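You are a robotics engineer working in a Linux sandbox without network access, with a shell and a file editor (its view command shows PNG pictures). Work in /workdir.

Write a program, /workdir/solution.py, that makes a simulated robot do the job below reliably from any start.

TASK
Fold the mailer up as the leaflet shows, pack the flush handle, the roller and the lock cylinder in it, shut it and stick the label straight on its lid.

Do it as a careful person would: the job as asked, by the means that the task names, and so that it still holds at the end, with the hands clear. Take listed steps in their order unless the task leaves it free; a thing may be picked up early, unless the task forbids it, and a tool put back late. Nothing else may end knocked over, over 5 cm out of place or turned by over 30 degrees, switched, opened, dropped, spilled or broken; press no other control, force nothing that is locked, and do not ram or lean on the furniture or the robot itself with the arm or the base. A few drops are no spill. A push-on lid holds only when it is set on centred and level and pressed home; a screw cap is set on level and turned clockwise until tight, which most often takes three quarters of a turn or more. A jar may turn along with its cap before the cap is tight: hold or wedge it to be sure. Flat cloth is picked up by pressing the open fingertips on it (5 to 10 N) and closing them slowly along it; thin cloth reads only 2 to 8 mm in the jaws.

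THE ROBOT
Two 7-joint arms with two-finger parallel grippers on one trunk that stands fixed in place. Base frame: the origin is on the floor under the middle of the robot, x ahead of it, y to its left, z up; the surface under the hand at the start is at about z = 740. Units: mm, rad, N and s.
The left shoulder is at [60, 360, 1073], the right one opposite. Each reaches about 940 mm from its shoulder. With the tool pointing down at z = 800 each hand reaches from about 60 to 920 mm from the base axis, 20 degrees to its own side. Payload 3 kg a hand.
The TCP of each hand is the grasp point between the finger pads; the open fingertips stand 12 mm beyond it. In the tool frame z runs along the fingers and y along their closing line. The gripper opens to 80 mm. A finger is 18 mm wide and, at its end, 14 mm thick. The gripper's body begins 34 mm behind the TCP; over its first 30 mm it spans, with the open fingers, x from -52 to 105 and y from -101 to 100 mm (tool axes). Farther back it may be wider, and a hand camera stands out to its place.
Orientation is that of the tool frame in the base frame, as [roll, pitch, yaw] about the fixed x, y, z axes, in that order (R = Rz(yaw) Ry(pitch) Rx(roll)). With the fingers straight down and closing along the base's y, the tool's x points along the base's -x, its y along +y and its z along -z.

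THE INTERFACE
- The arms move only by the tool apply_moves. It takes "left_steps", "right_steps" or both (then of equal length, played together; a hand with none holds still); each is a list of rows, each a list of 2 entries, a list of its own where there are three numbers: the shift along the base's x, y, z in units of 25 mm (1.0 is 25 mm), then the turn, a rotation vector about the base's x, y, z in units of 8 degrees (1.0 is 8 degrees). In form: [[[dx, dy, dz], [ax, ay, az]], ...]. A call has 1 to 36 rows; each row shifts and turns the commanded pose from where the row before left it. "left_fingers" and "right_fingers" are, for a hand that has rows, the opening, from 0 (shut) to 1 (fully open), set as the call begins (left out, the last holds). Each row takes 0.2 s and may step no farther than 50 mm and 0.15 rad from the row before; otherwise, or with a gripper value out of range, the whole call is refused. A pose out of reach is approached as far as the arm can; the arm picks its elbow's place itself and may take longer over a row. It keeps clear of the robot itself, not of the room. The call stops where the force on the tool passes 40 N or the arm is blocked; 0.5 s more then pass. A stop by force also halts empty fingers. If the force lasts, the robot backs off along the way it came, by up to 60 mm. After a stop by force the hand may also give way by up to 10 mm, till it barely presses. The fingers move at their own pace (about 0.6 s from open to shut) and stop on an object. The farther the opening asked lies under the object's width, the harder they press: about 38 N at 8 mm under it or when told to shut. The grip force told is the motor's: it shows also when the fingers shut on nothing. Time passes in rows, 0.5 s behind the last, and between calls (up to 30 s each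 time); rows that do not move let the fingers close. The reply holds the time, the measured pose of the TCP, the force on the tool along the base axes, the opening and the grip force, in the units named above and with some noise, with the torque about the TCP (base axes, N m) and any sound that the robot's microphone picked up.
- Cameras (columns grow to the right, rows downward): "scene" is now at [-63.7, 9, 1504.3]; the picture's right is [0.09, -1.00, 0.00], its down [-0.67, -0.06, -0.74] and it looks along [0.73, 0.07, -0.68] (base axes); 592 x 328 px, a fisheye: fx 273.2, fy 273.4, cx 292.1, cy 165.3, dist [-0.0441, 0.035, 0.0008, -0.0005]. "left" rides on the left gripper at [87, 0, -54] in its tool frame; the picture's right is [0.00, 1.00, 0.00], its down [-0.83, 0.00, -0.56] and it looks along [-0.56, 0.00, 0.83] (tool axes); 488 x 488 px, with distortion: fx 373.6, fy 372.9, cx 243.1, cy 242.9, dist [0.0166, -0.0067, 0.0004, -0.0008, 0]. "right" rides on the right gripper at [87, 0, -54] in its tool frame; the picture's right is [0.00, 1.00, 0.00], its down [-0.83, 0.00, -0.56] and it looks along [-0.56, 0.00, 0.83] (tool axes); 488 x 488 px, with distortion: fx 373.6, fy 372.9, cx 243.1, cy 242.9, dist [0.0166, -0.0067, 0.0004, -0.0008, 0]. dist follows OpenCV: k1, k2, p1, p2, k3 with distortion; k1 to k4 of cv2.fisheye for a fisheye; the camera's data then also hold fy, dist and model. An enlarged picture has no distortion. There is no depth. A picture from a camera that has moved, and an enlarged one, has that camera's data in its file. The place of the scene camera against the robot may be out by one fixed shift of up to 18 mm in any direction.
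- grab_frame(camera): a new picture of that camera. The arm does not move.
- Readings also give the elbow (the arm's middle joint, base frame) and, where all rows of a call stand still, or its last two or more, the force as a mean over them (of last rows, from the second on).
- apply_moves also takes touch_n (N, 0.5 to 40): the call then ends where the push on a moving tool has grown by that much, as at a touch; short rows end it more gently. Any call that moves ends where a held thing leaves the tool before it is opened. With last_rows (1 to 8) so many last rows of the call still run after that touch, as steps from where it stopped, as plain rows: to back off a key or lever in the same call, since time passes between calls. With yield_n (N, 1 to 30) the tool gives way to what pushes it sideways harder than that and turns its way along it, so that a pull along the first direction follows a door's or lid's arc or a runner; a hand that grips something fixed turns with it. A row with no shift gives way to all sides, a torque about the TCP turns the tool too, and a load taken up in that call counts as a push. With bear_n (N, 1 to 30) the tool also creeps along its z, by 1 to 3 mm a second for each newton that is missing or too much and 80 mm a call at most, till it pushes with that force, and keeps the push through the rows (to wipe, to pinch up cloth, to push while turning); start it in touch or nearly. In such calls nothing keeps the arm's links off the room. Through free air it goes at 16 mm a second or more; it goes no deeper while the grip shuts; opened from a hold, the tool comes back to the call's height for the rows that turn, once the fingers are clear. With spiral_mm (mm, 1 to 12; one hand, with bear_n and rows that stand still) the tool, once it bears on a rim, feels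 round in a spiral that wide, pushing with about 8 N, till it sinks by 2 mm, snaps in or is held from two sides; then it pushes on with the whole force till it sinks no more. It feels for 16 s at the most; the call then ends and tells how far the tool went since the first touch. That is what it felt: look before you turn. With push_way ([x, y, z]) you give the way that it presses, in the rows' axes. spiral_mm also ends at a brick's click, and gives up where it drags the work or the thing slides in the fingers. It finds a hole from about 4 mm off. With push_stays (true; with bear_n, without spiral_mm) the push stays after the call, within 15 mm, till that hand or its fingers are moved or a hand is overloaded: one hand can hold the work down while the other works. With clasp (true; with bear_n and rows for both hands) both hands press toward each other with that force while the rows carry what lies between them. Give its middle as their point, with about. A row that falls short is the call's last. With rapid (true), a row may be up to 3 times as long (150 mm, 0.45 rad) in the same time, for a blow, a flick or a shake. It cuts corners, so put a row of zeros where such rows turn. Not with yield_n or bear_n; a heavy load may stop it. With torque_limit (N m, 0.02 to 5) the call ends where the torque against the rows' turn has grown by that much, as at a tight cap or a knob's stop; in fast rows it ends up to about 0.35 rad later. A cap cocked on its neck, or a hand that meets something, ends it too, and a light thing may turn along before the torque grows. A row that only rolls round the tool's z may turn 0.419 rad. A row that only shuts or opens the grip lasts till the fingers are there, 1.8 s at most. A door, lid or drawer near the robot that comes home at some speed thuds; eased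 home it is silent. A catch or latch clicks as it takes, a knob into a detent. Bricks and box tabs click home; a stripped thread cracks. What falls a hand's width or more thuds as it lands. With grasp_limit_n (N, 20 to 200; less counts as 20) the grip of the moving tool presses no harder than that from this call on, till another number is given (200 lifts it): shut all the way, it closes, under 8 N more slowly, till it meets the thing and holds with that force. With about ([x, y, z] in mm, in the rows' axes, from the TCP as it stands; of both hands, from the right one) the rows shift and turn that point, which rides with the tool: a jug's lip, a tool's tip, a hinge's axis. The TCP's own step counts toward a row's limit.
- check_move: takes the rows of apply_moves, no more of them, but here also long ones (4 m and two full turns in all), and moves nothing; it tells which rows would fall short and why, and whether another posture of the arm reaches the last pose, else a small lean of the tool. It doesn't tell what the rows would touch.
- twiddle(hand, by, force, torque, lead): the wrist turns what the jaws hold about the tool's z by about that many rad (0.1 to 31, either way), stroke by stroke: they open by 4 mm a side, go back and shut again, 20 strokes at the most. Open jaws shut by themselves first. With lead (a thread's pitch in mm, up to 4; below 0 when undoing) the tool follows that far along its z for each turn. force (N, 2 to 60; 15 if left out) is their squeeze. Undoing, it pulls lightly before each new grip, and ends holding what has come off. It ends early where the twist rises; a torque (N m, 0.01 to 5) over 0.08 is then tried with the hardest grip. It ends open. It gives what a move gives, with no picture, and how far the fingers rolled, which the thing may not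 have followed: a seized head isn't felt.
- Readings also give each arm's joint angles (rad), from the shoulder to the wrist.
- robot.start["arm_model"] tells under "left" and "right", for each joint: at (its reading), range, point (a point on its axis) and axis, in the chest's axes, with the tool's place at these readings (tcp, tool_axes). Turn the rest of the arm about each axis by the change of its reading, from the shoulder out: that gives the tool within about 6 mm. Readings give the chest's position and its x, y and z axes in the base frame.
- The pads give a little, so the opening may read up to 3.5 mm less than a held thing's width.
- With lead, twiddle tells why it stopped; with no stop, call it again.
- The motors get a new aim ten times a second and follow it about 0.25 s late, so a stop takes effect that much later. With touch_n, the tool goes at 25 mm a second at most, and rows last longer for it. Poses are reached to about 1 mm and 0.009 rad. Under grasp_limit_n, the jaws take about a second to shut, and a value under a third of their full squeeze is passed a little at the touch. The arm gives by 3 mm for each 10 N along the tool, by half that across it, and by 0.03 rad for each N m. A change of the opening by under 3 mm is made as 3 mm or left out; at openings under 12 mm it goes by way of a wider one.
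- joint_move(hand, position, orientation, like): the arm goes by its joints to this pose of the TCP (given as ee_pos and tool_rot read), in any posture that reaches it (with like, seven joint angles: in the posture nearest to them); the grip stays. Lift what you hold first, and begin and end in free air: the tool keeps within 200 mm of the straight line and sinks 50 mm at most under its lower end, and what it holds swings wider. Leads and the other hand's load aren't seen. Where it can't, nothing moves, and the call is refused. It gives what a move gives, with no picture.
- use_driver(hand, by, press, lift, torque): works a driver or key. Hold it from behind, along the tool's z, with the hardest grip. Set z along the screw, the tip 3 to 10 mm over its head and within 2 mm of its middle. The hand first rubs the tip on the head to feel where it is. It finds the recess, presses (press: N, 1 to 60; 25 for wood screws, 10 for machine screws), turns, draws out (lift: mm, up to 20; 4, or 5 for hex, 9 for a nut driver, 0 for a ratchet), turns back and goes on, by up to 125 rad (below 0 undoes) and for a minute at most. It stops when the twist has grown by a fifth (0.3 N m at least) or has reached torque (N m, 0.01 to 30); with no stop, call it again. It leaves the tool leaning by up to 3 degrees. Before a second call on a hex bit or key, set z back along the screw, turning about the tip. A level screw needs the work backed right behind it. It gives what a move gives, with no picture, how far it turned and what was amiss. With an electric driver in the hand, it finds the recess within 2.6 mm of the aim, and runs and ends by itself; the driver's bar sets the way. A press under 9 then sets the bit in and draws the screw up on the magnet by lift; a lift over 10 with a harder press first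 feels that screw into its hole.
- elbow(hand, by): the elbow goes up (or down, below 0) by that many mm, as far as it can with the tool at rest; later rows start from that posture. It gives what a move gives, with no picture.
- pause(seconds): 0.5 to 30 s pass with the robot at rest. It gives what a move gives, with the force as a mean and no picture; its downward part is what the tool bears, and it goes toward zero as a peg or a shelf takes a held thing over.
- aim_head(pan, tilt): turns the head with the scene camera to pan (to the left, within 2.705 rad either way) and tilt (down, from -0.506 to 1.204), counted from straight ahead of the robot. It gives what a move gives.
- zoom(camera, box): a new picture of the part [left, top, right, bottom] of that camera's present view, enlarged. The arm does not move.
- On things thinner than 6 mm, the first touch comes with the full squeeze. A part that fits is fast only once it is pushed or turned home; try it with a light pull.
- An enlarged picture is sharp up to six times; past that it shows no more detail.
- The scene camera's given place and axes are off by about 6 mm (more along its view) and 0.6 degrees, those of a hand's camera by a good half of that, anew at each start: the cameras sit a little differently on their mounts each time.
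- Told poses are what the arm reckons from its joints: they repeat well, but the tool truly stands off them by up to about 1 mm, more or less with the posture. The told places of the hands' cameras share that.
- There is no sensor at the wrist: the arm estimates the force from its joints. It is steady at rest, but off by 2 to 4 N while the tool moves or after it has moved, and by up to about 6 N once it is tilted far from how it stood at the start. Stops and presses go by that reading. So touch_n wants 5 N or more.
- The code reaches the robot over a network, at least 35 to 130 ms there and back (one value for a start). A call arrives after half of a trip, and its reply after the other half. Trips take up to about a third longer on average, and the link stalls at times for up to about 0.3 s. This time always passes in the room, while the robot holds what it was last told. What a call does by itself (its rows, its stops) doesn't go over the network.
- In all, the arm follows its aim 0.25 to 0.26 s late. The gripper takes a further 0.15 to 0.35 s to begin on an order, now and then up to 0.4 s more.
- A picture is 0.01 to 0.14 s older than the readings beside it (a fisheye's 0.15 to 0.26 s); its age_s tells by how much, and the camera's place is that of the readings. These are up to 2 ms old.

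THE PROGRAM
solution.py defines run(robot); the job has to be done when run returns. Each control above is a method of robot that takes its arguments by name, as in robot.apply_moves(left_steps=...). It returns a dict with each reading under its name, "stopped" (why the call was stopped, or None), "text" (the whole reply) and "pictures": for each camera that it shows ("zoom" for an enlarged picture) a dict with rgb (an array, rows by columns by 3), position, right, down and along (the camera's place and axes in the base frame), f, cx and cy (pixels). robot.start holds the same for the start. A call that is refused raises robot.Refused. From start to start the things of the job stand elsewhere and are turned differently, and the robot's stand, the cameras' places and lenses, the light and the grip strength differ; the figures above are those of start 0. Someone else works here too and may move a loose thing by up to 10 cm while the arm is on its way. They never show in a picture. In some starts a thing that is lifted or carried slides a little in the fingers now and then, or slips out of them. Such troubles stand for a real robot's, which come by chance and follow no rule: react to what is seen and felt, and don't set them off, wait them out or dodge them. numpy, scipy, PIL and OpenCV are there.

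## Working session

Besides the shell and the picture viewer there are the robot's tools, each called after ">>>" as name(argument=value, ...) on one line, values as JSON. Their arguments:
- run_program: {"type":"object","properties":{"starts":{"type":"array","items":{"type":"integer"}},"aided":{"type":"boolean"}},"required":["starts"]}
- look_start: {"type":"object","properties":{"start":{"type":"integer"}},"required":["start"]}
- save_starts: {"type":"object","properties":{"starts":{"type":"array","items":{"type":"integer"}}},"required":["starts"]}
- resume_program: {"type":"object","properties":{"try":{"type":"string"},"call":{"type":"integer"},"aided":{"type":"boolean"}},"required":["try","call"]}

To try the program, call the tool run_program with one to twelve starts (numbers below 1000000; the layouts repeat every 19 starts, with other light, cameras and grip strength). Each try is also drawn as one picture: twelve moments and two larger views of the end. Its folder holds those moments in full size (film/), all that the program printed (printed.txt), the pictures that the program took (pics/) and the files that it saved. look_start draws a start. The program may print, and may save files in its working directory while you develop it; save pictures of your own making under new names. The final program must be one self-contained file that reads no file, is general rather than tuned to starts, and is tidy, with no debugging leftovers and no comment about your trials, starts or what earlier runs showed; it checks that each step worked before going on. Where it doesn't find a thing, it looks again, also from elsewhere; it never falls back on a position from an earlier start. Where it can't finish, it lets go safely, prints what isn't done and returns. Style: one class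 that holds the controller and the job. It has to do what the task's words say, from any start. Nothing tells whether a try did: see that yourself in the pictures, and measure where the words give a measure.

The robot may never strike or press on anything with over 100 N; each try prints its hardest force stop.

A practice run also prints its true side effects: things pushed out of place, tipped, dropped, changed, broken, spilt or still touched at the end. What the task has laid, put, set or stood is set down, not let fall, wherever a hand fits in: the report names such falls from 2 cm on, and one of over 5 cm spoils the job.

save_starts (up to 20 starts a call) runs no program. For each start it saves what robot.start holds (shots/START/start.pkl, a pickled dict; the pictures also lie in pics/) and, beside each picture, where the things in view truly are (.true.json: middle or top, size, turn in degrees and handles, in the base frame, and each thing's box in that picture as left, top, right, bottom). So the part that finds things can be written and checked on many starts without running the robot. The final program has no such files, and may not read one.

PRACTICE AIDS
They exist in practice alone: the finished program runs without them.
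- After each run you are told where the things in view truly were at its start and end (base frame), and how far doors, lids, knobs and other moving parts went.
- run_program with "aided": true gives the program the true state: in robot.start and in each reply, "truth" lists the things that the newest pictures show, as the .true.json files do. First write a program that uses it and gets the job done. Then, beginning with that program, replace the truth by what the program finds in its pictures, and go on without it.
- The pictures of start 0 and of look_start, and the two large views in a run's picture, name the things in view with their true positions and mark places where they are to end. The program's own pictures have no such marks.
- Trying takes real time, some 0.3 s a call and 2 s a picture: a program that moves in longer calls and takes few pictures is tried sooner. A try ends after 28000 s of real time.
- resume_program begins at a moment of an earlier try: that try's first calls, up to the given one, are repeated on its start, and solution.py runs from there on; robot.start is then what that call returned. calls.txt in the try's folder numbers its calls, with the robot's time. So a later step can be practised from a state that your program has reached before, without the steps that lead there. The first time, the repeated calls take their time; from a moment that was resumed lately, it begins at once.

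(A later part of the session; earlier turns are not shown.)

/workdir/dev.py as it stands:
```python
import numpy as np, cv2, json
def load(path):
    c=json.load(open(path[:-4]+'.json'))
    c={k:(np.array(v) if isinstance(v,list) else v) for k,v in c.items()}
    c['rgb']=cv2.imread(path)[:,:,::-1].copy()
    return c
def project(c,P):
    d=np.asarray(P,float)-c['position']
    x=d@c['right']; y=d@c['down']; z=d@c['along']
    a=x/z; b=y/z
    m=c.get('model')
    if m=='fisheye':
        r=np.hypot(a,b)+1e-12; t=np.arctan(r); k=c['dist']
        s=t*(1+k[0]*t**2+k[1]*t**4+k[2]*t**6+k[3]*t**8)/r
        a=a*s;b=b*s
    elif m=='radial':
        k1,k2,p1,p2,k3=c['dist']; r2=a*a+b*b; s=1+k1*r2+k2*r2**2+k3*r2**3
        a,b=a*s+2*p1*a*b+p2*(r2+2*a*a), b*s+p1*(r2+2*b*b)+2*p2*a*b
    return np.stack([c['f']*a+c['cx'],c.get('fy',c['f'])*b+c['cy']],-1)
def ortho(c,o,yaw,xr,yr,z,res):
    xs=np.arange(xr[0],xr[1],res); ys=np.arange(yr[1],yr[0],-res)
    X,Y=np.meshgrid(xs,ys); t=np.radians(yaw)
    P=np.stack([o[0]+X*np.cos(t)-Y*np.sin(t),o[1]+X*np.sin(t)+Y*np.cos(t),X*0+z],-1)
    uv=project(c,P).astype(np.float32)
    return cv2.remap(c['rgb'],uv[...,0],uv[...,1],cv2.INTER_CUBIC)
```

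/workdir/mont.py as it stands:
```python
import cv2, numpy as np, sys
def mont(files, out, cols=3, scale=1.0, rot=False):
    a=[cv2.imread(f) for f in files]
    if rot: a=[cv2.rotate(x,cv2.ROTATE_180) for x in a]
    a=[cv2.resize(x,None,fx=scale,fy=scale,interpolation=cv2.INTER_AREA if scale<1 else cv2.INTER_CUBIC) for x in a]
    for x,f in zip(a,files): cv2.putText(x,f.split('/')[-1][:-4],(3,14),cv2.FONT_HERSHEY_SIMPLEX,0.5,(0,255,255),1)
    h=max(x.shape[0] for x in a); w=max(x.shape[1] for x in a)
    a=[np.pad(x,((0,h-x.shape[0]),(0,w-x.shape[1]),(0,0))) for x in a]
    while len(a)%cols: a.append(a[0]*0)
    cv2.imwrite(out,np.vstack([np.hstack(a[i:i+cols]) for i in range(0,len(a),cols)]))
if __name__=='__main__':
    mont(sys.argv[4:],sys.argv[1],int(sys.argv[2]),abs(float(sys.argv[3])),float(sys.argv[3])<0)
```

View /workdir/v/a.png

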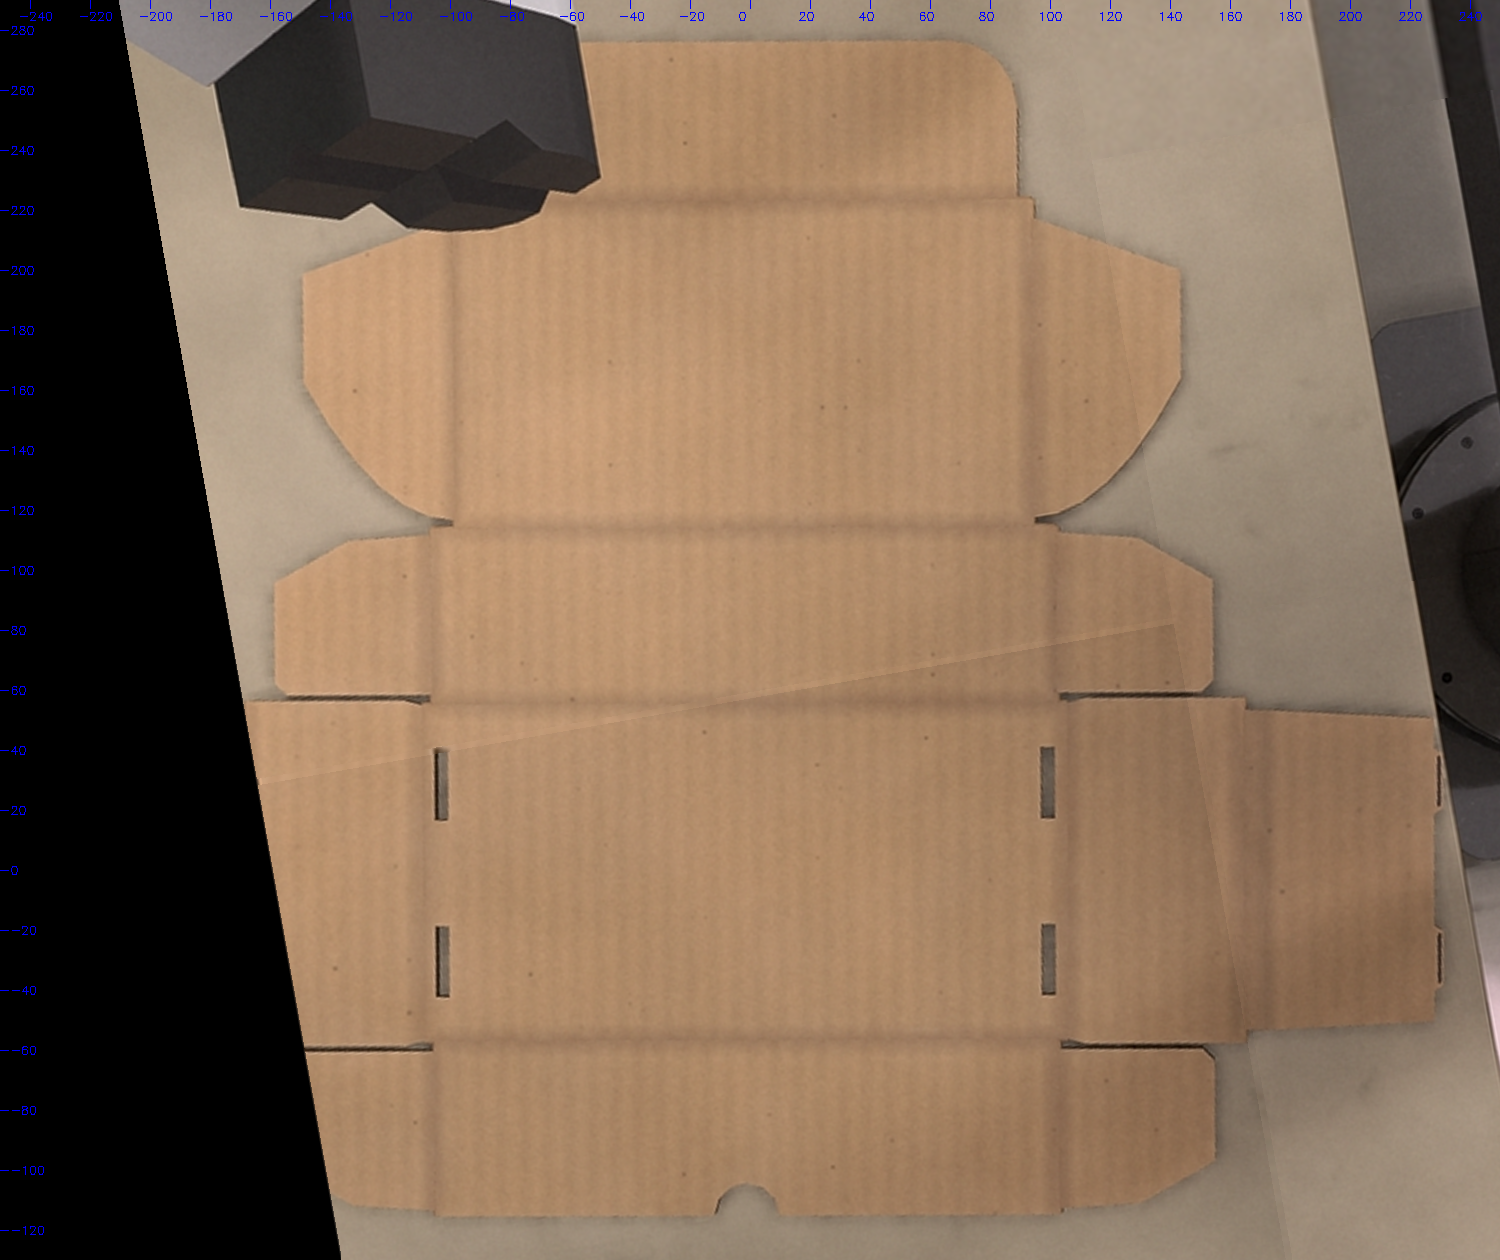

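```bash
cd /workdir
cat > solution.py <<'EOF'
import numpy as np, cv2, pickle, json
from scipy.spatial.transform import Rotation as Rot

def run(robot):
    st = robot.start
    def pose(r, h): return np.array(r[h+'_ee_pos']), Rot.from_euler('xyz', r[h+'_tool_rot'])
    def go(r, h, p, R, **k):
        p0, R0 = pose(r, h)
        d = np.array(p)-p0; rv = (R*R0.inv()).as_rotvec()
        n = int(max(np.linalg.norm(d)/40, np.linalg.norm(rv)/0.12))+1
        rows = [[list(d/n/25), list(np.degrees(rv)/n/8)]]*n
        r = robot.apply_moves(**{h+'_steps': rows}, **k)
        print(h, p, r[h+'_ee_pos'], r[h+'_tool_rot'], r[h+'_joint angles'], r['stopped'], r['time'])
        if r['stopped']: print(r['text'][:300])
        return r
    down = Rot.from_euler('xyz', [np.pi, 0, np.pi])
    E = lambda s, a: Rot.from_euler(s, a, degrees=True)
    r = go(st, 'right', [330, -385, 920], down)
    r = go(r, 'right', [280, -385, 850], E('y', -45)*down)
    print(r['text'])
    r = go(r, 'right', [450, -300, 1050], down)
    r = go(r, 'left', [470, 230, 1000], down, left_fingers=0.0)
    r = go(r, 'right', [450, -60, 1000], E('z', 90)*E('y', -56)*down)
    for yaw in (0, 90, 180):
        r = go(r, 'left', [450, 230, 1010], E('z', -yaw)*down)
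        robot.zoom(camera='right', box=[100, 100, 388, 388])
        robot.zoom(camera='right', box=[194, 150, 294, 250])
EOF
```

```text
(no output)
```

>>> run_program(starts=[12])

```text
start 12: the program ran to its end; ended at 19 s after 14 calls; force stops 0; side effects: none; picture: runs/004_start12/film.png
truly, at the start (base frame, mm): mailer middle [455.0, 38.0, 741.0], turned 170.0 degrees; flush handle middle [520.0, 229.0, 748.0], turned 95.0 degrees; mailer inside top [454.0, 34.0, 743.0], turned 170.0 degrees; roller middle [632.0, 228.0, 748.0], turned -18.0 degrees; lock cylinder middle [430.0, 285.0, 747.0], turned -82.0 degrees; label middle [429.0, -385.0, 815.0], turned -90.0 degrees; mailer left lid wing middle [542.0, -151.0, 741.0], turned to 0.0 degrees (shut 90.0, open 0.0); mailer left back ear middle [568.0, -68.0, 741.0], turned to 0.0 degrees (shut 90.0, open 0.0); leaflet middle [805.0, -50.0, 873.0], turned -90.0 degrees; mailer left wall top middle [623.0, 9.0, 741.0], turned to 0.0 degrees (shut 90.0, open 0.0); mailer left inner wall middle [655.0, 3.0, 741.0], turned to 0.0 degrees (shut 90.0, open 0.0); mailer lid middle [426.0, -130.0, 741.0], turned to -0.0 degrees (shut 90.0, open 0.0); mailer left outer wall middle [591.0, 14.0, 741.0], turned to -0.0 degrees (shut 90.0, open 0.0); mailer tuck flap middle [412.0, -210.0, 741.0], turned to -0.0 degrees (shut 90.0, open 0.0); mailer back wall middle [440.0, -47.0, 741.0], turned to -0.0 degrees (shut 90.0, open 0.0); mailer front wall middle [470.0, 123.0, 741.0], turned to 0.0 degrees (shut 90.0, open 0.0)
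truly, at the end (base frame, mm): mailer middle [455.0, 38.0, 741.0], turned 170.0 degrees; flush handle middle [520.0, 229.0, 748.0], turned 95.0 degrees; mailer inside top [454.0, 34.0, 743.0], turned 170.0 degrees; roller middle [632.0, 228.0, 748.0], turned -18.0 degrees; lock cylinder middle [430.0, 285.0, 747.0], turned -82.0 degrees; label middle [429.0, -385.0, 815.0], turned -90.0 degrees; mailer back wall middle [440.0, -47.0, 741.0], turned to -0.0 degrees (shut 90.0, open 0.0); mailer lid middle [426.0, -130.0, 741.0], turned to -0.0 degrees (shut 90.0, open 0.0); mailer left back ear middle [568.0, -68.0, 741.0], turned to 0.0 degrees (shut 90.0, open 0.0); mailer left lid wing middle [542.0, -151.0, 741.0], turned to 0.0 degrees (shut 90.0, open 0.0); mailer front wall middle [470.0, 123.0, 741.0], turned to 0.0 degrees (shut 90.0, open 0.0); mailer right back ear middle [313.0, -23.0, 741.0], turned to 0.0 degrees (shut 90.0, open 0.0); mailer right lid wing middle [309.0, -110.0, 741.0], turned to 0.0 degrees (shut 90.0, open 0.0); mailer tuck flap middle [412.0, -210.0, 741.0], turned to -0.0 degrees (shut 90.0, open 0.0); mailer right front ear middle [342.0, 144.0, 741.0], turned to -0.0 degrees (shut 90.0, open 0.0); mailer left outer wall middle [591.0, 14.0, 741.0], turned to -0.0 degrees (shut 90.0, open 0.0)
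truly, parts that move: mailer left lid wing turns from 90 (shut) to 0 (open) degrees: 0 at the start, 0 to 0 on the way, 0 at the end; mailer left back ear turns from 90 (shut) to 0 (open) degrees: 0 at the start, 0 to 0 on the way, 0 at the end; mailer left wall top turns from 90 (shut) to 0 (open) degrees: 0 at the start, 0 to 0 on the way, 0 at the end; mailer left inner wall turns from 90 (shut) to 0 (open) degrees: 0 at the start, 0 to 0 on the way, 0 at the end; mailer lid turns from 90 (shut) to 0 (open) degrees: -0 at the start, -0 to -0 on the way, -0 at the end; mailer left outer wall turns from 90 (shut) to 0 (open) degrees: -0 at the start, -0 to -0 on the way, -0 at the end; mailer tuck flap turns from 90 (shut) to 0 (open) degrees: -0 at the start, -0 to -0 on the way, -0 at the end; mailer back wall turns from 90 (shut) to 0 (open) degrees: -0 at the start, -0 to -0 on the way, -0 at the end
right [330, -385, 920] [330.0, -384.9, 920.0] [-3.141, 0.0, -3.14] [0.649, -0.923, -1.004, 3.033, -0.941, 0.984, 0.539] None 3.4
right [280, -385, 850] [329.0, -386.0, 918.4] [3.141, 0.009, -3.14] [0.705, -1.009, -1.086, 3.03, -1.035, 1.058, 0.595] None 4.1
time: 4.1
left_ee_pos: [464.5, 241.1, 1059.1]
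left_tool_rot: [-3.141, 0.0, 3.142]
left_force: [-0.6, -0.2, -0.7]
left_torque: [-0.02, -0.05, 0.13]
left_opening: 80.0
left_finger_force: 0.0
left_joint angles: [0.124, -0.372, 0.154, 2.491, 0.066, 1.019, 0.234]
left_elbow: [20.1, 352.0, 1396.9]
right_ee_pos: [329.0, -386.0, 918.4]
right_tool_rot: [3.141, 0.009, -3.14]
right_force: [2.8, 1.2, -1.7]
right_torque: [-0.03, 0.26, -0.03]
right_opening: 80.0
right_finger_force: 0.1
right_joint angles: [0.705, -1.009, -1.086, 3.03, -1.035, 1.058, 0.595]
right_elbow: [-81.0, -576.1, 1273.9]
right hand out of reach, approached as far as the arm can: row 1 (row 1: the arm would meet the robot's body; short by 11.0 mm and 0.105 rad)
right joints allow a turn about the tool's z of: [1.396, -0.175]
chest position: [0.1, -0.1, 1073.1]
chest axes: [[1.0, 0.0, 0.0001], [0.0, 1.0, 0.0002], [-0.0001, -0.0002, 1.0]]
head pan, tilt: [0.042, 0.93]
right [450, -300, 1050] [450.5, -299.3, 1050.6] [-3.14, 0.007, -3.14] [1.199, -0.778, -0.942, 2.541, -0.658, 1.206, 0.688] None 5.7
left [470, 230, 1000] [470.0, 229.8, 1000.3] [3.138, -0.004, -3.138] [0.127, -0.258, 0.18, 2.546, 0.059, 0.855, 0.265] None 7.2
right [450, -60, 1000] [450.1, -61.1, 999.4] [3.138, 0.974, -1.574] [1.92, -1.351, -1.648, 2.588, -1.063, 0.419, -0.543] None 10.7
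left [450, 230, 1010] [450.6, 230.4, 1008.8] [-3.137, 0.005, 3.136] [0.141, -0.339, 0.178, 2.601, 0.082, 0.869, 0.251] None 11.5
left [450, 230, 1010] [450.1, 229.9, 1011.3] [-3.14, 0.003, 1.573] [0.368, -0.335, -0.047, 2.594, -0.016, 0.883, -1.237] None 15.0
left [450, 230, 1010] [450.3, 230.1, 1010.1] [3.136, -0.005, -0.005] [0.599, -0.347, -0.278, 2.599, -0.117, 0.876, -2.737] None 18.5
```

```bash
cd /workdir; python3 mont.py v/a.png 3 1 $(ls runs/004_start12/pics/*zoom.png | sed -n '1p;3p;5p') $(ls runs/004_start12/pics/*zoom.png | sed -n '2p;4p;6p')
```

```text
(no output)
```

View /workdir/v/a.png

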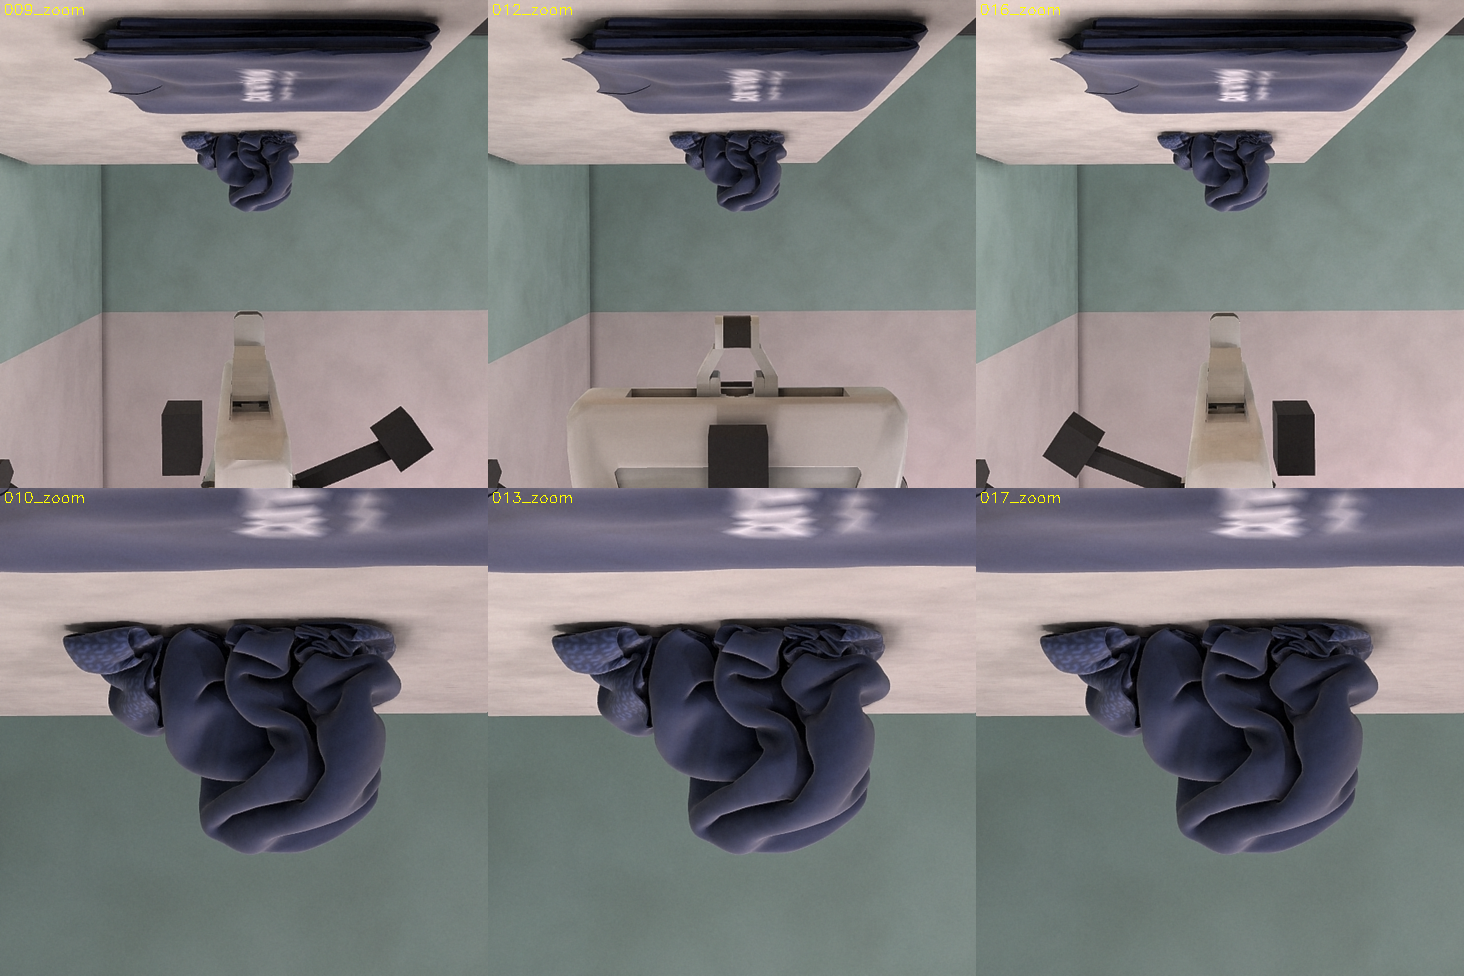

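View /workdir/runs/004_start12/film.png

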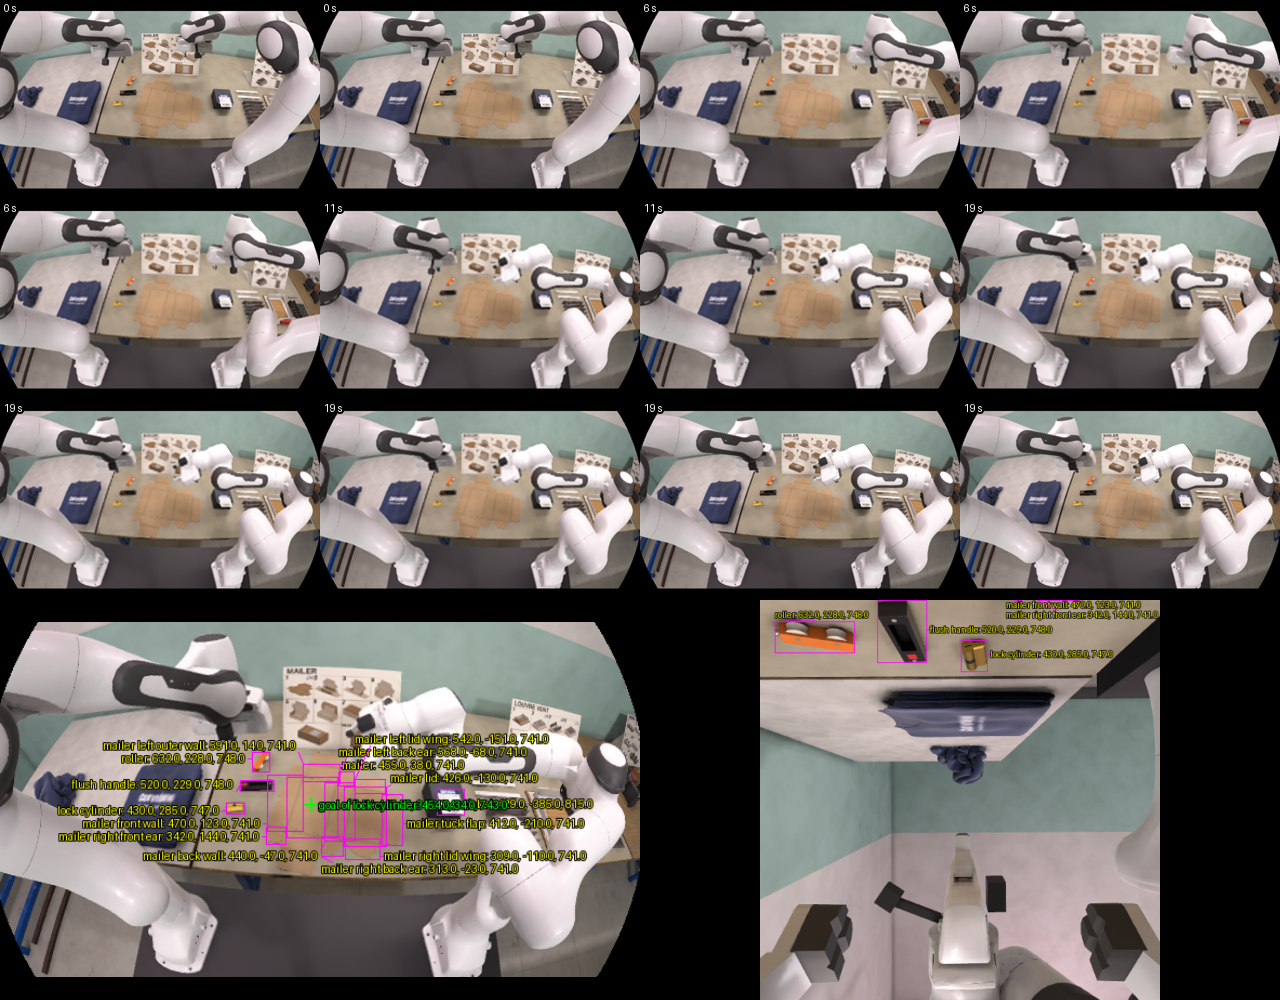

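```bash
cd /workdir
cat > lib0.py <<'EOF'
import numpy as np, cv2, pickle, json
from scipy.spatial.transform import Rotation as Rot, Slerp
np.set_printoptions(precision=1, suppress=True, linewidth=200)
def E(s, a): return Rot.from_euler(s, a, degrees=True)
def V(*a): return np.array(a, float)
def axes(z, x):
    z = np.array(z, float); z /= np.linalg.norm(z)
    x = np.array(x, float); x -= z*(x@z); x /= np.linalg.norm(x)
    return Rot.from_matrix(np.stack([x, np.cross(z, x), z], 1))
DOWN = axes([0, 0, -1], [-1, 0, 0])
HANDS = ('left', 'right')
class Bot:
    def __init__(s, robot):
        s.robot = robot; s.r = robot.start
        s.cmd = {h: s.meas(h) for h in HANDS}
        s.T = {}
        s.upd(s.r)
        s.quiet = False
    def meas(s, h): return np.array(s.r[h+'_ee_pos']), Rot.from_euler('xyz', s.r[h+'_tool_rot'])
    def upd(s, r):
        for t in r.get('truth') or []: s.T[t['name']] = t
    def frame(s):
        m = s.T['mailer']; s.o = V(m['centre'][0], m['centre'][1], 740); s.M = E('z', m['yaw'])
    def W(s, p, R=None):
        q = s.o+s.M.apply(np.array(p, float))
        return q if R is None else (q, s.M*R)
    def tip(s, p, R, off=(0, 0, 12)):
        """pose whose tool point `off` is at mailer point p"""
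        return s.W(np.array(p, float)-R.apply(np.array(off, float)), R)
    def move(s, step=40, turn=0.13, hold=0, fingers=None, **kw):
        paths = {h: kw.pop(h) for h in HANDS if h in kw}
        paths = {h: ([w] if isinstance(w, tuple) else list(w)) for h, w in paths.items()}
        n = max(len(w) for w in paths.values())
        for h, w in paths.items(): w += [w[-1]]*(n-len(w))
        cur = {h: s.cmd[h] for h in paths}; poses = {h: [] for h in paths}
        for i in range(n):
            k = 1
            for h, w in paths.items():
                k = max(k, int(np.ceil(np.linalg.norm(w[i][0]-cur[h][0])/step)), int(np.ceil((w[i][1]*cur[h][1].inv()).magnitude()/turn)))
            for h, w in paths.items():
                rv = (w[i][1]*cur[h][1].inv()).as_rotvec()
                for j in range(1, k+1): poses[h].append((cur[h][0]+(w[i][0]-cur[h][0])*j/k, Rot.from_rotvec(rv*j/k)*cur[h][1]))
                cur[h] = w[i]
        for h in poses: poses[h] += [poses[h][-1]]*hold
        N = len(poses[h])
        for a in range(0, N, 36):
            args = dict(kw)
            for h in poses:
                rows = []; c = s.cmd[h]
                for p in poses[h][a:a+36]:
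                    rows.append([((p[0]-c[0])/25).tolist(), (np.degrees((p[1]*c[1].inv()).as_rotvec())/8).tolist()]); c = p
                args[h+'_steps'] = rows; s.cmd[h] = c
                if fingers and h in fingers: args[h+'_fingers'] = fingers[h]/80
            s.r = r = s.robot.apply_moves(**args)
            extra = [l for l in r['text'].split('\n') if 'reach' in l or 'sound' in l or 'click' in l or 'heard' in l]
            short = any('reach' in l for l in extra)
            if not s.quiet or extra or r['stopped']:
                print('t%.1f' % r['time'], ' | '.join('%s p%s e%s F%s o%.1f' % (h[0], s.M.inv().apply(s.meas(h)[0]+s.meas(h)[1].apply([0,0,12])-s.o), s.M.inv().apply(s.meas(h)[0]-s.cmd[h][0]), s.M.inv().apply(r[h+'_force']), r[h+'_opening']) for h in (HANDS if s.both else poses)), r['stopped'] or '', ' '.join(extra))
            if r['stopped'] or short:
                for h in poses: s.cmd[h] = s.meas(h)
                return False
        return True
    both = False
    def angles(s, cam='scene', show=None):
        r = s.robot.grab_frame(camera=cam); s.upd(r)
        T = {t['name']: t for t in r['truth']}
        out = {n[7:].replace('left ', 'L').replace('right ', 'R'): round(t['now']) for n, t in T.items() if 'now' in t and n.startswith('mailer') and abs(t['now']) >= 1}
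        m = T.get('mailer')
        print('   ANG t%.1f' % r.get('time', 0), out, m and (m['centre'], m['yaw'], m['tilt']))
        return r
EOF
cat > exp.py <<'EOF'
def run(robot):
    b = Bot(robot); b.frame(); b.both = True
    # holder: right, leaning to +x ; lifter: left
    Rh = E('y', 25)*axes([0, 0, -1], [1, 0, 0])
    Rl = axes([0, 0, -1], [-1, 0, 0])
    b.move(right=b.tip([90, 10, 150], Rh), left=b.tip([-70, -140, 150], Rl), fingers={'left': 0, 'right': 0})
    b.move(right=b.tip([90, 10, 15], Rh), left=b.tip([-70, -140, 15], Rl))
    b.move(right=b.tip([90, 10, -5], Rh), step=2, touch_n=6)
    print(b.r['text'])
    b.move(right=(b.cmd['right'][0]+V(0, 0, -3), b.cmd['right'][1]), hold=2)
    b.move(left=b.tip([-70, -140, -5], Rl), step=2, touch_n=6)
    b.move(left=b.cmd['left'], hold=2)
    b.move(left=b.tip([-70, -140, 0.7], Rl), hold=2)
    for y in (-131, -130, -129, -128, -127):
        b.move(left=b.tip([-70, y, 0.7], Rl), hold=2)
    for a in range(5, 61, 5):
        L = 56.5
        b.move(left=b.tip([-70, -56.5-14-L*np.cos(np.radians(a)), 0.7+L*np.sin(np.radians(a))], Rl), hold=2)
        if a % 20 == 0: b.angles()
EOF
cat lib0.py exp.py > solution.py
```

```text
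(no output)
```

>>> run_program(starts=[10], aided=true)

```text
start 10: the program ran to its end; ended at 33 s after 27 calls; force stops 0; side effects: sp box is still touched; picture: runs/005_start10/film.png
truly, at the start (base frame, mm): mailer middle [531.0, -124.0, 741.0], turned -86.0 degrees; flush handle middle [750.0, 133.0, 748.0], turned 94.0 degrees; mailer inside top [535.0, -124.0, 743.0], turned -86.0 degrees; roller middle [375.0, 151.0, 748.0], turned 123.0 degrees; lock cylinder middle [467.0, 181.0, 747.0], turned -46.0 degrees; label middle [656.0, -441.0, 815.0], turned -95.0 degrees; mailer right outer wall middle [541.0, -262.0, 741.0], turned to -0.0 degrees (shut 90.0, open 0.0); mailer right front ear middle [456.0, -259.0, 741.0], turned to -0.0 degrees (shut 90.0, open 0.0); mailer right wall top middle [543.0, -295.0, 741.0], turned to 0.0 degrees (shut 90.0, open 0.0); mailer front wall middle [446.0, -130.0, 741.0], turned to 0.0 degrees (shut 90.0, open 0.0); mailer right inner wall middle [545.0, -327.0, 741.0], turned to 0.0 degrees (shut 90.0, open 0.0); mailer right back ear middle [625.0, -248.0, 741.0], turned to 0.0 degrees (shut 90.0, open 0.0); mailer back wall middle [617.0, -118.0, 741.0], turned to -0.0 degrees (shut 90.0, open 0.0); mailer right lid wing middle [710.0, -231.0, 741.0], turned to 0.0 degrees (shut 90.0, open 0.0); mailer lid middle [701.0, -113.0, 741.0], turned to -0.0 degrees (shut 90.0, open 0.0); mailer left front ear middle [438.0, 0.0, 741.0], turned to -0.0 degrees (shut 90.0, open 0.0)
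truly, at the end (base frame, mm): mailer middle [532.0, -124.0, 741.0], turned -86.0 degrees; flush handle middle [750.0, 133.0, 748.0], turned 94.0 degrees; roller middle [375.0, 151.0, 748.0], turned 123.0 degrees; lock cylinder middle [467.0, 181.0, 747.0], turned -46.0 degrees; label middle [656.0, -441.0, 815.0], turned -95.0 degrees; mailer right outer wall middle [541.0, -262.0, 742.0], turned to 0.0 degrees (shut 90.0, open 0.0); mailer right wall top middle [543.0, -295.0, 742.0], turned to -0.0 degrees (shut 90.0, open 0.0); mailer right back ear middle [625.0, -249.0, 742.0], turned to 0.0 degrees (shut 90.0, open 0.0); mailer left front ear middle [440.0, 0.0, 742.0], turned to -0.0 degrees (shut 90.0, open 0.0); mailer front wall middle [447.0, -130.0, 741.0], turned to 0.0 degrees (shut 90.0, open 0.0); mailer right front ear middle [456.0, -259.0, 742.0], turned to 0.0 degrees (shut 90.0, open 0.0); mailer right inner wall middle [546.0, -327.0, 742.0], turned to -0.0 degrees (shut 90.0, open 0.0); mailer back wall middle [618.0, -119.0, 741.0], turned to 0.0 degrees (shut 90.0, open 0.0); mailer left outer wall middle [524.0, 13.0, 742.0], turned to 0.0 degrees (shut 90.0, open 0.0); mailer left wall top middle [521.0, 46.0, 742.0], turned to -0.0 degrees (shut 90.0, open 0.0); mailer right lid wing middle [711.0, -232.0, 742.0], turned to 0.0 degrees (shut 90.0, open 0.0)
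truly, parts that move: mailer right outer wall turns from 90 (shut) to 0 (open) degrees: -0 at the start, -0 to -0 on the way, 0 at the end; mailer right front ear turns from 90 (shut) to 0 (open) degrees: -0 at the start, -0 to -0 on the way, 0 at the end; mailer right wall top turns from 90 (shut) to 0 (open) degrees: 0 at the start, 0 to 0 on the way, -0 at the end; mailer front wall turns from 90 (shut) to 0 (open) degrees: 0 at the start, 0 to 0 on the way, 0 at the end; mailer right inner wall turns from 90 (shut) to 0 (open) degrees: 0 at the start, 0 to 0 on the way, -0 at the end; mailer right back ear turns from 90 (shut) to 0 (open) degrees: 0 at the start, 0 to 0 on the way, 0 at the end; mailer back wall turns from 90 (shut) to 0 (open) degrees: -0 at the start, -0 to -0 on the way, 0 at the end; mailer right lid wing turns from 90 (shut) to 0 (open) degrees: 0 at the start, 0 to 0 on the way, 0 at the end
0 | r p[89.  11.   7.2] e[0.2 0.1 2.9] F[-1.   0.5  0.5] o0.0  
t13.5 l p[ -69.5 -130.4    0.4] e[ 0.4  0.5 -0.3] F[-2.6 -2.2  0.2] o0.0 | r p[89.  10.9  7.2] e[ 0.2 -0.   2.9] F[-1.1  0.5  0.5] o0.0  
t14.7 l p[ -69.6 -129.4    0.3] e[ 0.4  0.5 -0.4] F[-1.5 -2.7  0.6] o0.0 | r p[89.  11.   7.2] e[0.2 0.1 2.9] F[-1.2  0.4  0.6] o0.0  
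t15.8 l p[ -69.7 -128.5    0.3] e[ 0.3  0.5 -0.4] F[-1.6 -2.2  1. ] o0.0 | r p[89.  11.   7.2] e[0.2 0.1 2.9] F[-1.2  0.5  0.5] o0.0  
t17.0 l p[ -69.7 -127.5    0.3] e[ 0.2  0.5 -0.4] F[-2.2 -1.  -0.2] o0.0 | r p[89.  11.   7.2] e[0.2 0.1 2.9] F[-1.2  0.7  0.5] o0.0  
t18.2 l p[ -69.9 -126.4    0.4] e[ 0.1  0.6 -0.3] F[-1.8 -0.9  0.6] o0.0 | r p[89.  11.   7.2] e[0.2 0.1 2.9] F[-1.   0.8  0.5] o0.0  
t19.4 l p[ -69.9 -126.6    5.3] e[ 0.1  0.2 -0.3] F[-2.1  1.2  1.6] o0.0 | r p[88.9 10.9  7.3] e[ 0.1 -0.   3. ] F[-1.3  0.4  0.6] o0.0  
t20.6 l p[ -69.5 -125.6   10.5] e[ 0.5  0.5 -0. ] F[-0.7  0.1 -0.3] o0.0 | r p[89.  11.   7.2] e[0.2 0.1 2.9] F[-1.1  0.4  0.5] o0.0  
t21.7 l p[ -69.7 -124.8   14.6] e[ 0.3  0.2 -0.7] F[1.7 0.1 1.6] o0.0 | r p[89.  11.   7.2] e[0.2 0.1 2.9] F[-1.1  0.4  0.5] o0.0  
t22.9 l p[ -69.9 -122.7   20.1] e[0.1 0.9 0.1] F[ 0.1 -0.2 -0.2] o0.0 | r p[89.  11.   7.2] e[0.2 0.1 2.9] F[-1.1  0.4  0.5] o0.0  
   ANG t0.0 {} ([532.0, -124.0, 741.0], -86.0, 0)
t24.2 l p[ -70.  -121.3   24.6] e[-0.   0.4  0. ] F[-0.7  0.3 -0.3] o0.0 | r p[89.  11.   7.2] e[0.2 0.1 2.9] F[-1.2  0.4  0.4] o0.0  
t25.4 l p[ -70.  -118.5   28.9] e[-0.   0.9 -0.1] F[-1.1 -2.4 -0.4] o0.0 | r p[89.  11.   7.2] e[0.2 0.1 2.9] F[-1.3  0.5  0.4] o0.0  
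t26.5 l p[ -70.1 -116.2   33. ] e[-0.1  0.6 -0.1] F[-1.9 -2.5 -0.7] o0.0 | r p[89.  11.   7.2] e[0.2 0.1 2.9] F[-1.3  0.6  0.5] o0.0  
t27.7 l p[ -70.4 -113.    37.2] e[-0.5  0.7  0.2] F[-1.6 -2.4  0.4] o0.0 | r p[89.  11.   7.2] e[0.2 0.1 2.9] F[-1.2  0.4  0.5] o0.0  
   ANG t0.0 {} ([532.0, -124.0, 741.0], -86.0, 0)
t29.0 l p[ -69.4 -109.9   40.4] e[ 0.6  0.5 -0.3] F[-0.7 -0.5 -0.9] o0.0 | r p[88.9 11.   7.2] e[0.1 0.1 2.9] F[-1.3  0.6  0.5] o0.0  
t30.2 l p[ -69.6 -106.2   44.1] e[0.4 0.6 0.1] F[-0.2 -1.5 -0.3] o0.0 | r p[88.9 11.   7.2] e[0.1 0.1 2.9] F[-1.3  0.7  0.6] o0.0  
t31.4 l p[ -69.8 -102.3   47. ] e[0.2 0.5 0. ] F[-0.3 -3.4 -0.5] o0.0 | r p[89.  11.   7.2] e[0.2 0.1 2.9] F[-1.2  0.5  0.6] o0.0  
t32.5 l p[-69.9 -98.1  49.6] e[ 0.1  0.6 -0. ] F[-2.7 -1.3 -1. ] o0.0 | r p[89.  11.   7.2] e[0.2 0.1 2.9] F[-1.1  0.5  0.6] o0.0  
   ANG t0.0 {} ([532.0, -124.0, 741.0], -86.0, 0)
```

```bash
cd /workdir; cat $(ls -d runs/* | tail -1)/printed.txt
```

```text
t3.2 l p[ -69.4 -139.8  149.8] e[ 0.6  0.1 -0.2] F[-2.6 -1.2  0.6] o0.0 | r p[ 89.3  10.2 151. ] e[-0.7  0.1  1. ] F[-1.   0.2 -0.8] o0.0  
t4.6 l p[ -69.4 -140.5   14.6] e[ 0.6 -0.5 -0.4] F[-2.9 -0.3  2.1] o0.0 | r p[89.1 10.3 15.7] e[-0.9  0.3  0.7] F[-0.1  1.  -0.5] o0.0  
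t6.4 l p[ -69.5 -140.    14.5] e[ 0.5 -0.1 -0.5] F[-2.   0.8  0.3] o0.0 | r p[88.8 10.9  7.3] e[-1.3  0.9 12.3] F[-0.2  1.1  0.5] o0.0 stopped in row 6 (right hand): the force on the tool changed by as much as was asked; the commanded pose now lies on the row's line, as far along as the tool got 
time: 6.4
left_ee_pos: [386.4, -64.4, 766.5]
left_tool_rot: [3.138, 0.002, 1.639]
left_force: [0.7, 2.1, 0.3]
left_torque: [-0.14, 0.25, -0.1]
left_opening: 0.0
left_finger_force: 25.7
left_joint angles: [0.597, 0.562, 0.274, 2.225, -0.393, 0.394, -0.307]
left_elbow: [242.1, 209.0, 1297.9]
right_ee_pos: [548.4, -216.8, 758.2]
right_tool_rot: [-3.14, 0.433, -1.497]
right_force: [1.1, 0.3, 0.5]
right_torque: [0.02, 0.15, 0.15]
right_opening: 0.0
right_finger_force: 27.1
right_joint angles: [0.136, 0.532, 0.11, 2.267, 0.963, 0.456, -2.313]
right_elbow: [288.1, -320.0, 1303.9]
right joints allow a turn about the tool's z of: [4.538, -2.793]
chest position: [-0.0, -0.1, 1072.9]
chest axes: [[1.0, 0.0, 0.0], [0.0, 1.0, 0.0], [0.0, 0.0, 1.0]]
head pan, tilt: [0.091, 0.77]
stopped in row 6 (right hand): the force on the tool changed by as much as was asked; the commanded pose now lies on the row's line, as far along as the tool got
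t7.6 l p[ -69.5 -140.1   14.6] e[ 0.5 -0.2 -0.4] F[-2.   0.7  0.3] o0.0 | r p[88.9 11.   7.1] e[0.1 0.1 2.8] F[-1.9 -0.8  7.5] o0.0  
t9.9 l p[ -69.8 -140.6    0.2] e[ 0.2 -0.7  5.2] F[-0.7 -0.4  0.5] o0.0 | r p[89.1 10.9  7.3] e[ 0.3 -0.   3. ] F[-0.9  0.5  0.5] o0.0 stopped in row 9 (left hand): the force on the tool changed by as much as was asked; the commanded pose now lies on the row's line, as far along as the tool got 
t11.1 l p[ -69.8 -140.5    0.2] e[0.  0.1 0. ] F[-0.9 -0.3  0.3] o0.0 | r p[89.  11.   7.2] e[0.2 0.1 2.9] F[-1.   0.4  0.6] o0.0  
t12.3 l p[ -69.7 -139.4    0.5] e[ 0.3  0.5 -0.2] F[-0.4 -0.6  0.1] o0.0 | r p[89.  11.   7.2] e[0.2 0.1 2.9] F[-1.   0.5  0.5] o0.0  
t13.5 l p[ -69.5 -130.4    0.4] e[ 0.4  0.5 -0.3] F[-2.6 -2.2  0.2] o0.0 | r p[89.  10.9  7.2] e[ 0.2 -0.   2.9] F[-1.1  0.5  0.5] o0.0  
t14.7 l p[ -69.6 -129.4    0.3] e[ 0.4  0.5 -0.4] F[-1.5 -2.7  0.6] o0.0 | r p[89.  11.   7.2] e[0.2 0.1 2.9] F[-1.2  0.4  0.6] o0.0  
t15.8 l p[ -69.7 -128.5    0.3] e[ 0.3  0.5 -0.4] F[-1.6 -2.2  1. ] o0.0 | r p[89.  11.   7.2] e[0.2 0.1 2.9] F[-1.2  0.5  0.5] o0.0  
t17.0 l p[ -69.7 -127.5    0.3] e[ 0.2  0.5 -0.4] F[-2.2 -1.  -0.2] o0.0 | r p[89.  11.   7.2] e[0.2 0.1 2.9] F[-1.2  0.7  0.5] o0.0  
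t18.2 l p[ -69.9 -126.4    0.4] e[ 0.1  0.6 -0.3] F[-1.8 -0.9  0.6] o0.0 | r p[89.  11.   7.2] e[0.2 0.1 2.9] F[-1.   0.8  0.5] o0.0  
t19.4 l p[ -69.9 -126.6    5.3] e[ 0.1  0.2 -0.3] F[-2.1  1.2  1.6] o0.0 | r p[88.9 10.9  7.3] e[ 0.1 -0.   3. ] F[-1.3  0.4  0.6] o0.0  
t20.6 l p[ -69.5 -125.6   10.5] e[ 0.5  0.5 -0. ] F[-0.7  0.1 -0.3] o0.0 | r p[89.  11.   7.2] e[0.2 0.1 2.9] F[-1.1  0.4  0.5] o0.0  
t21.7 l p[ -69.7 -124.8   14.6] e[ 0.3  0.2 -0.7] F[1.7 0.1 1.6] o0.0 | r p[89.  11.   7.2] e[0.2 0.1 2.9] F[-1.1  0.4  0.5] o0.0  
t22.9 l p[ -69.9 -122.7   20.1] e[0.1 0.9 0.1] F[ 0.1 -0.2 -0.2] o0.0 | r p[89.  11.   7.2] e[0.2 0.1 2.9] F[-1.1  0.4  0.5] o0.0  
   ANG t0.0 {} ([532.0, -124.0, 741.0], -86.0, 0)
t24.2 l p[ -70.  -121.3   24.6] e[-0.   0.4  0. ] F[-0.7  0.3 -0.3] o0.0 | r p[89.  11.   7.2] e[0.2 0.1 2.9] F[-1.2  0.4  0.4] o0.0  
t25.4 l p[ -70.  -118.5   28.9] e[-0.   0.9 -0.1] F[-1.1 -2.4 -0.4] o0.0 | r p[89.  11.   7.2] e[0.2 0.1 2.9] F[-1.3  0.5  0.4] o0.0  
t26.5 l p[ -70.1 -116.2   33. ] e[-0.1  0.6 -0.1] F[-1.9 -2.5 -0.7] o0.0 | r p[89.  11.   7.2] e[0.2 0.1 2.9] F[-1.3  0.6  0.5] o0.0  
t27.7 l p[ -70.4 -113.    37.2] e[-0.5  0.7  0.2] F[-1.6 -2.4  0.4] o0.0 | r p[89.  11.   7.2] e[0.2 0.1 2.9] F[-1.2  0.4  0.5] o0.0  
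   ANG t0.0 {} ([532.0, -124.0, 741.0], -86.0, 0)
t29.0 l p[ -69.4 -109.9   40.4] e[ 0.6  0.5 -0.3] F[-0.7 -0.5 -0.9] o0.0 | r p[88.9 11.   7.2] e[0.1 0.1 2.9] F[-1.3  0.6  0.5] o0.0  
t30.2 l p[ -69.6 -106.2   44.1] e[0.4 0.6 0.1] F[-0.2 -1.5 -0.3] o0.0 | r p[88.9 11.   7.2] e[0.1 0.1 2.9] F[-1.3  0.7  0.6] o0.0  
t31.4 l p[ -69.8 -102.3   47. ] e[0.2 0.5 0. ] F[-0.3 -3.4 -0.5] o0.0 | r p[89.  11.   7.2] e[0.2 0.1 2.9] F[-1.2  0.5  0.6] o0.0  
t32.5 l p[-69.9 -98.1  49.6] e[ 0.1  0.6 -0. ] F[-2.7 -1.3 -1. ] o0.0 | r p[89.  11.   7.2] e[0.2 0.1 2.9] F[-1.1  0.5  0.6] o0.0  
   ANG t0.0 {} ([532.0, -124.0, 741.0], -86.0, 0)
```

```bash
cd /workdir
cat >> lib0.py <<'EOF'
    def press(s, h, n, way=(0, 0, -1), rows=3):
        s.r = r = s.robot.apply_moves(**{h+'_steps': [[[0, 0, 0], [0, 0, 0]]]*rows}, bear_n=n, push_stays=True, push_way=list(way))
        s.cmd[h] = s.meas(h)
        print('press', h, s.loc(h), r[h+'_force'], r['stopped'], s.notes())
    def loc(s, h): return s.M.inv().apply(s.meas(h)[0]+s.meas(h)[1].apply([0, 0, 12])-s.o)
    def notes(s):
        return ' '.join(l for l in s.r['text'].split('\n') if not l.startswith(('time', 'left_', 'right_', 'chest', 'head', 'left joints', 'right joints')))
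EOF
cat > exp.py <<'EOF'
def run(robot):
    b = Bot(robot); b.frame(); b.quiet = True
    Rh = E('y', 25)*axes([0, 0, -1], [1, 0, 0])
    Rl = axes([0, 0, -1], [-1, 0, 0])
    b.move(right=b.tip([90, 10, 150], Rh), left=b.tip([-70, -140, 150], Rl), fingers={'left': 0, 'right': 0})
    b.move(right=b.tip([90, 10, 10], Rh), left=b.tip([-70, -140, 5], Rl))
    b.press('right', 20)
    b.quiet = False; b.both = True
    b.move(left=b.tip([-70, -140, 0.7], Rl), hold=2)
    for y in (-130, -129, -128, -127):
        b.move(left=b.tip([-70, y, 0.7], Rl), hold=2)
    b.both = False
    for a in range(10, 61, 10):
        L = 56.5
        b.move(left=[b.tip([-70, -56.5-14-L*np.cos(np.radians(q)), 0.7+L*np.sin(np.radians(q))], Rl) for q in (a-7.5, a-5, a-2.5, a)], hold=2)
        if a % 20 == 0: b.angles()
EOF
cat lib0.py exp.py > solution.py
```

```text
(no output)
```

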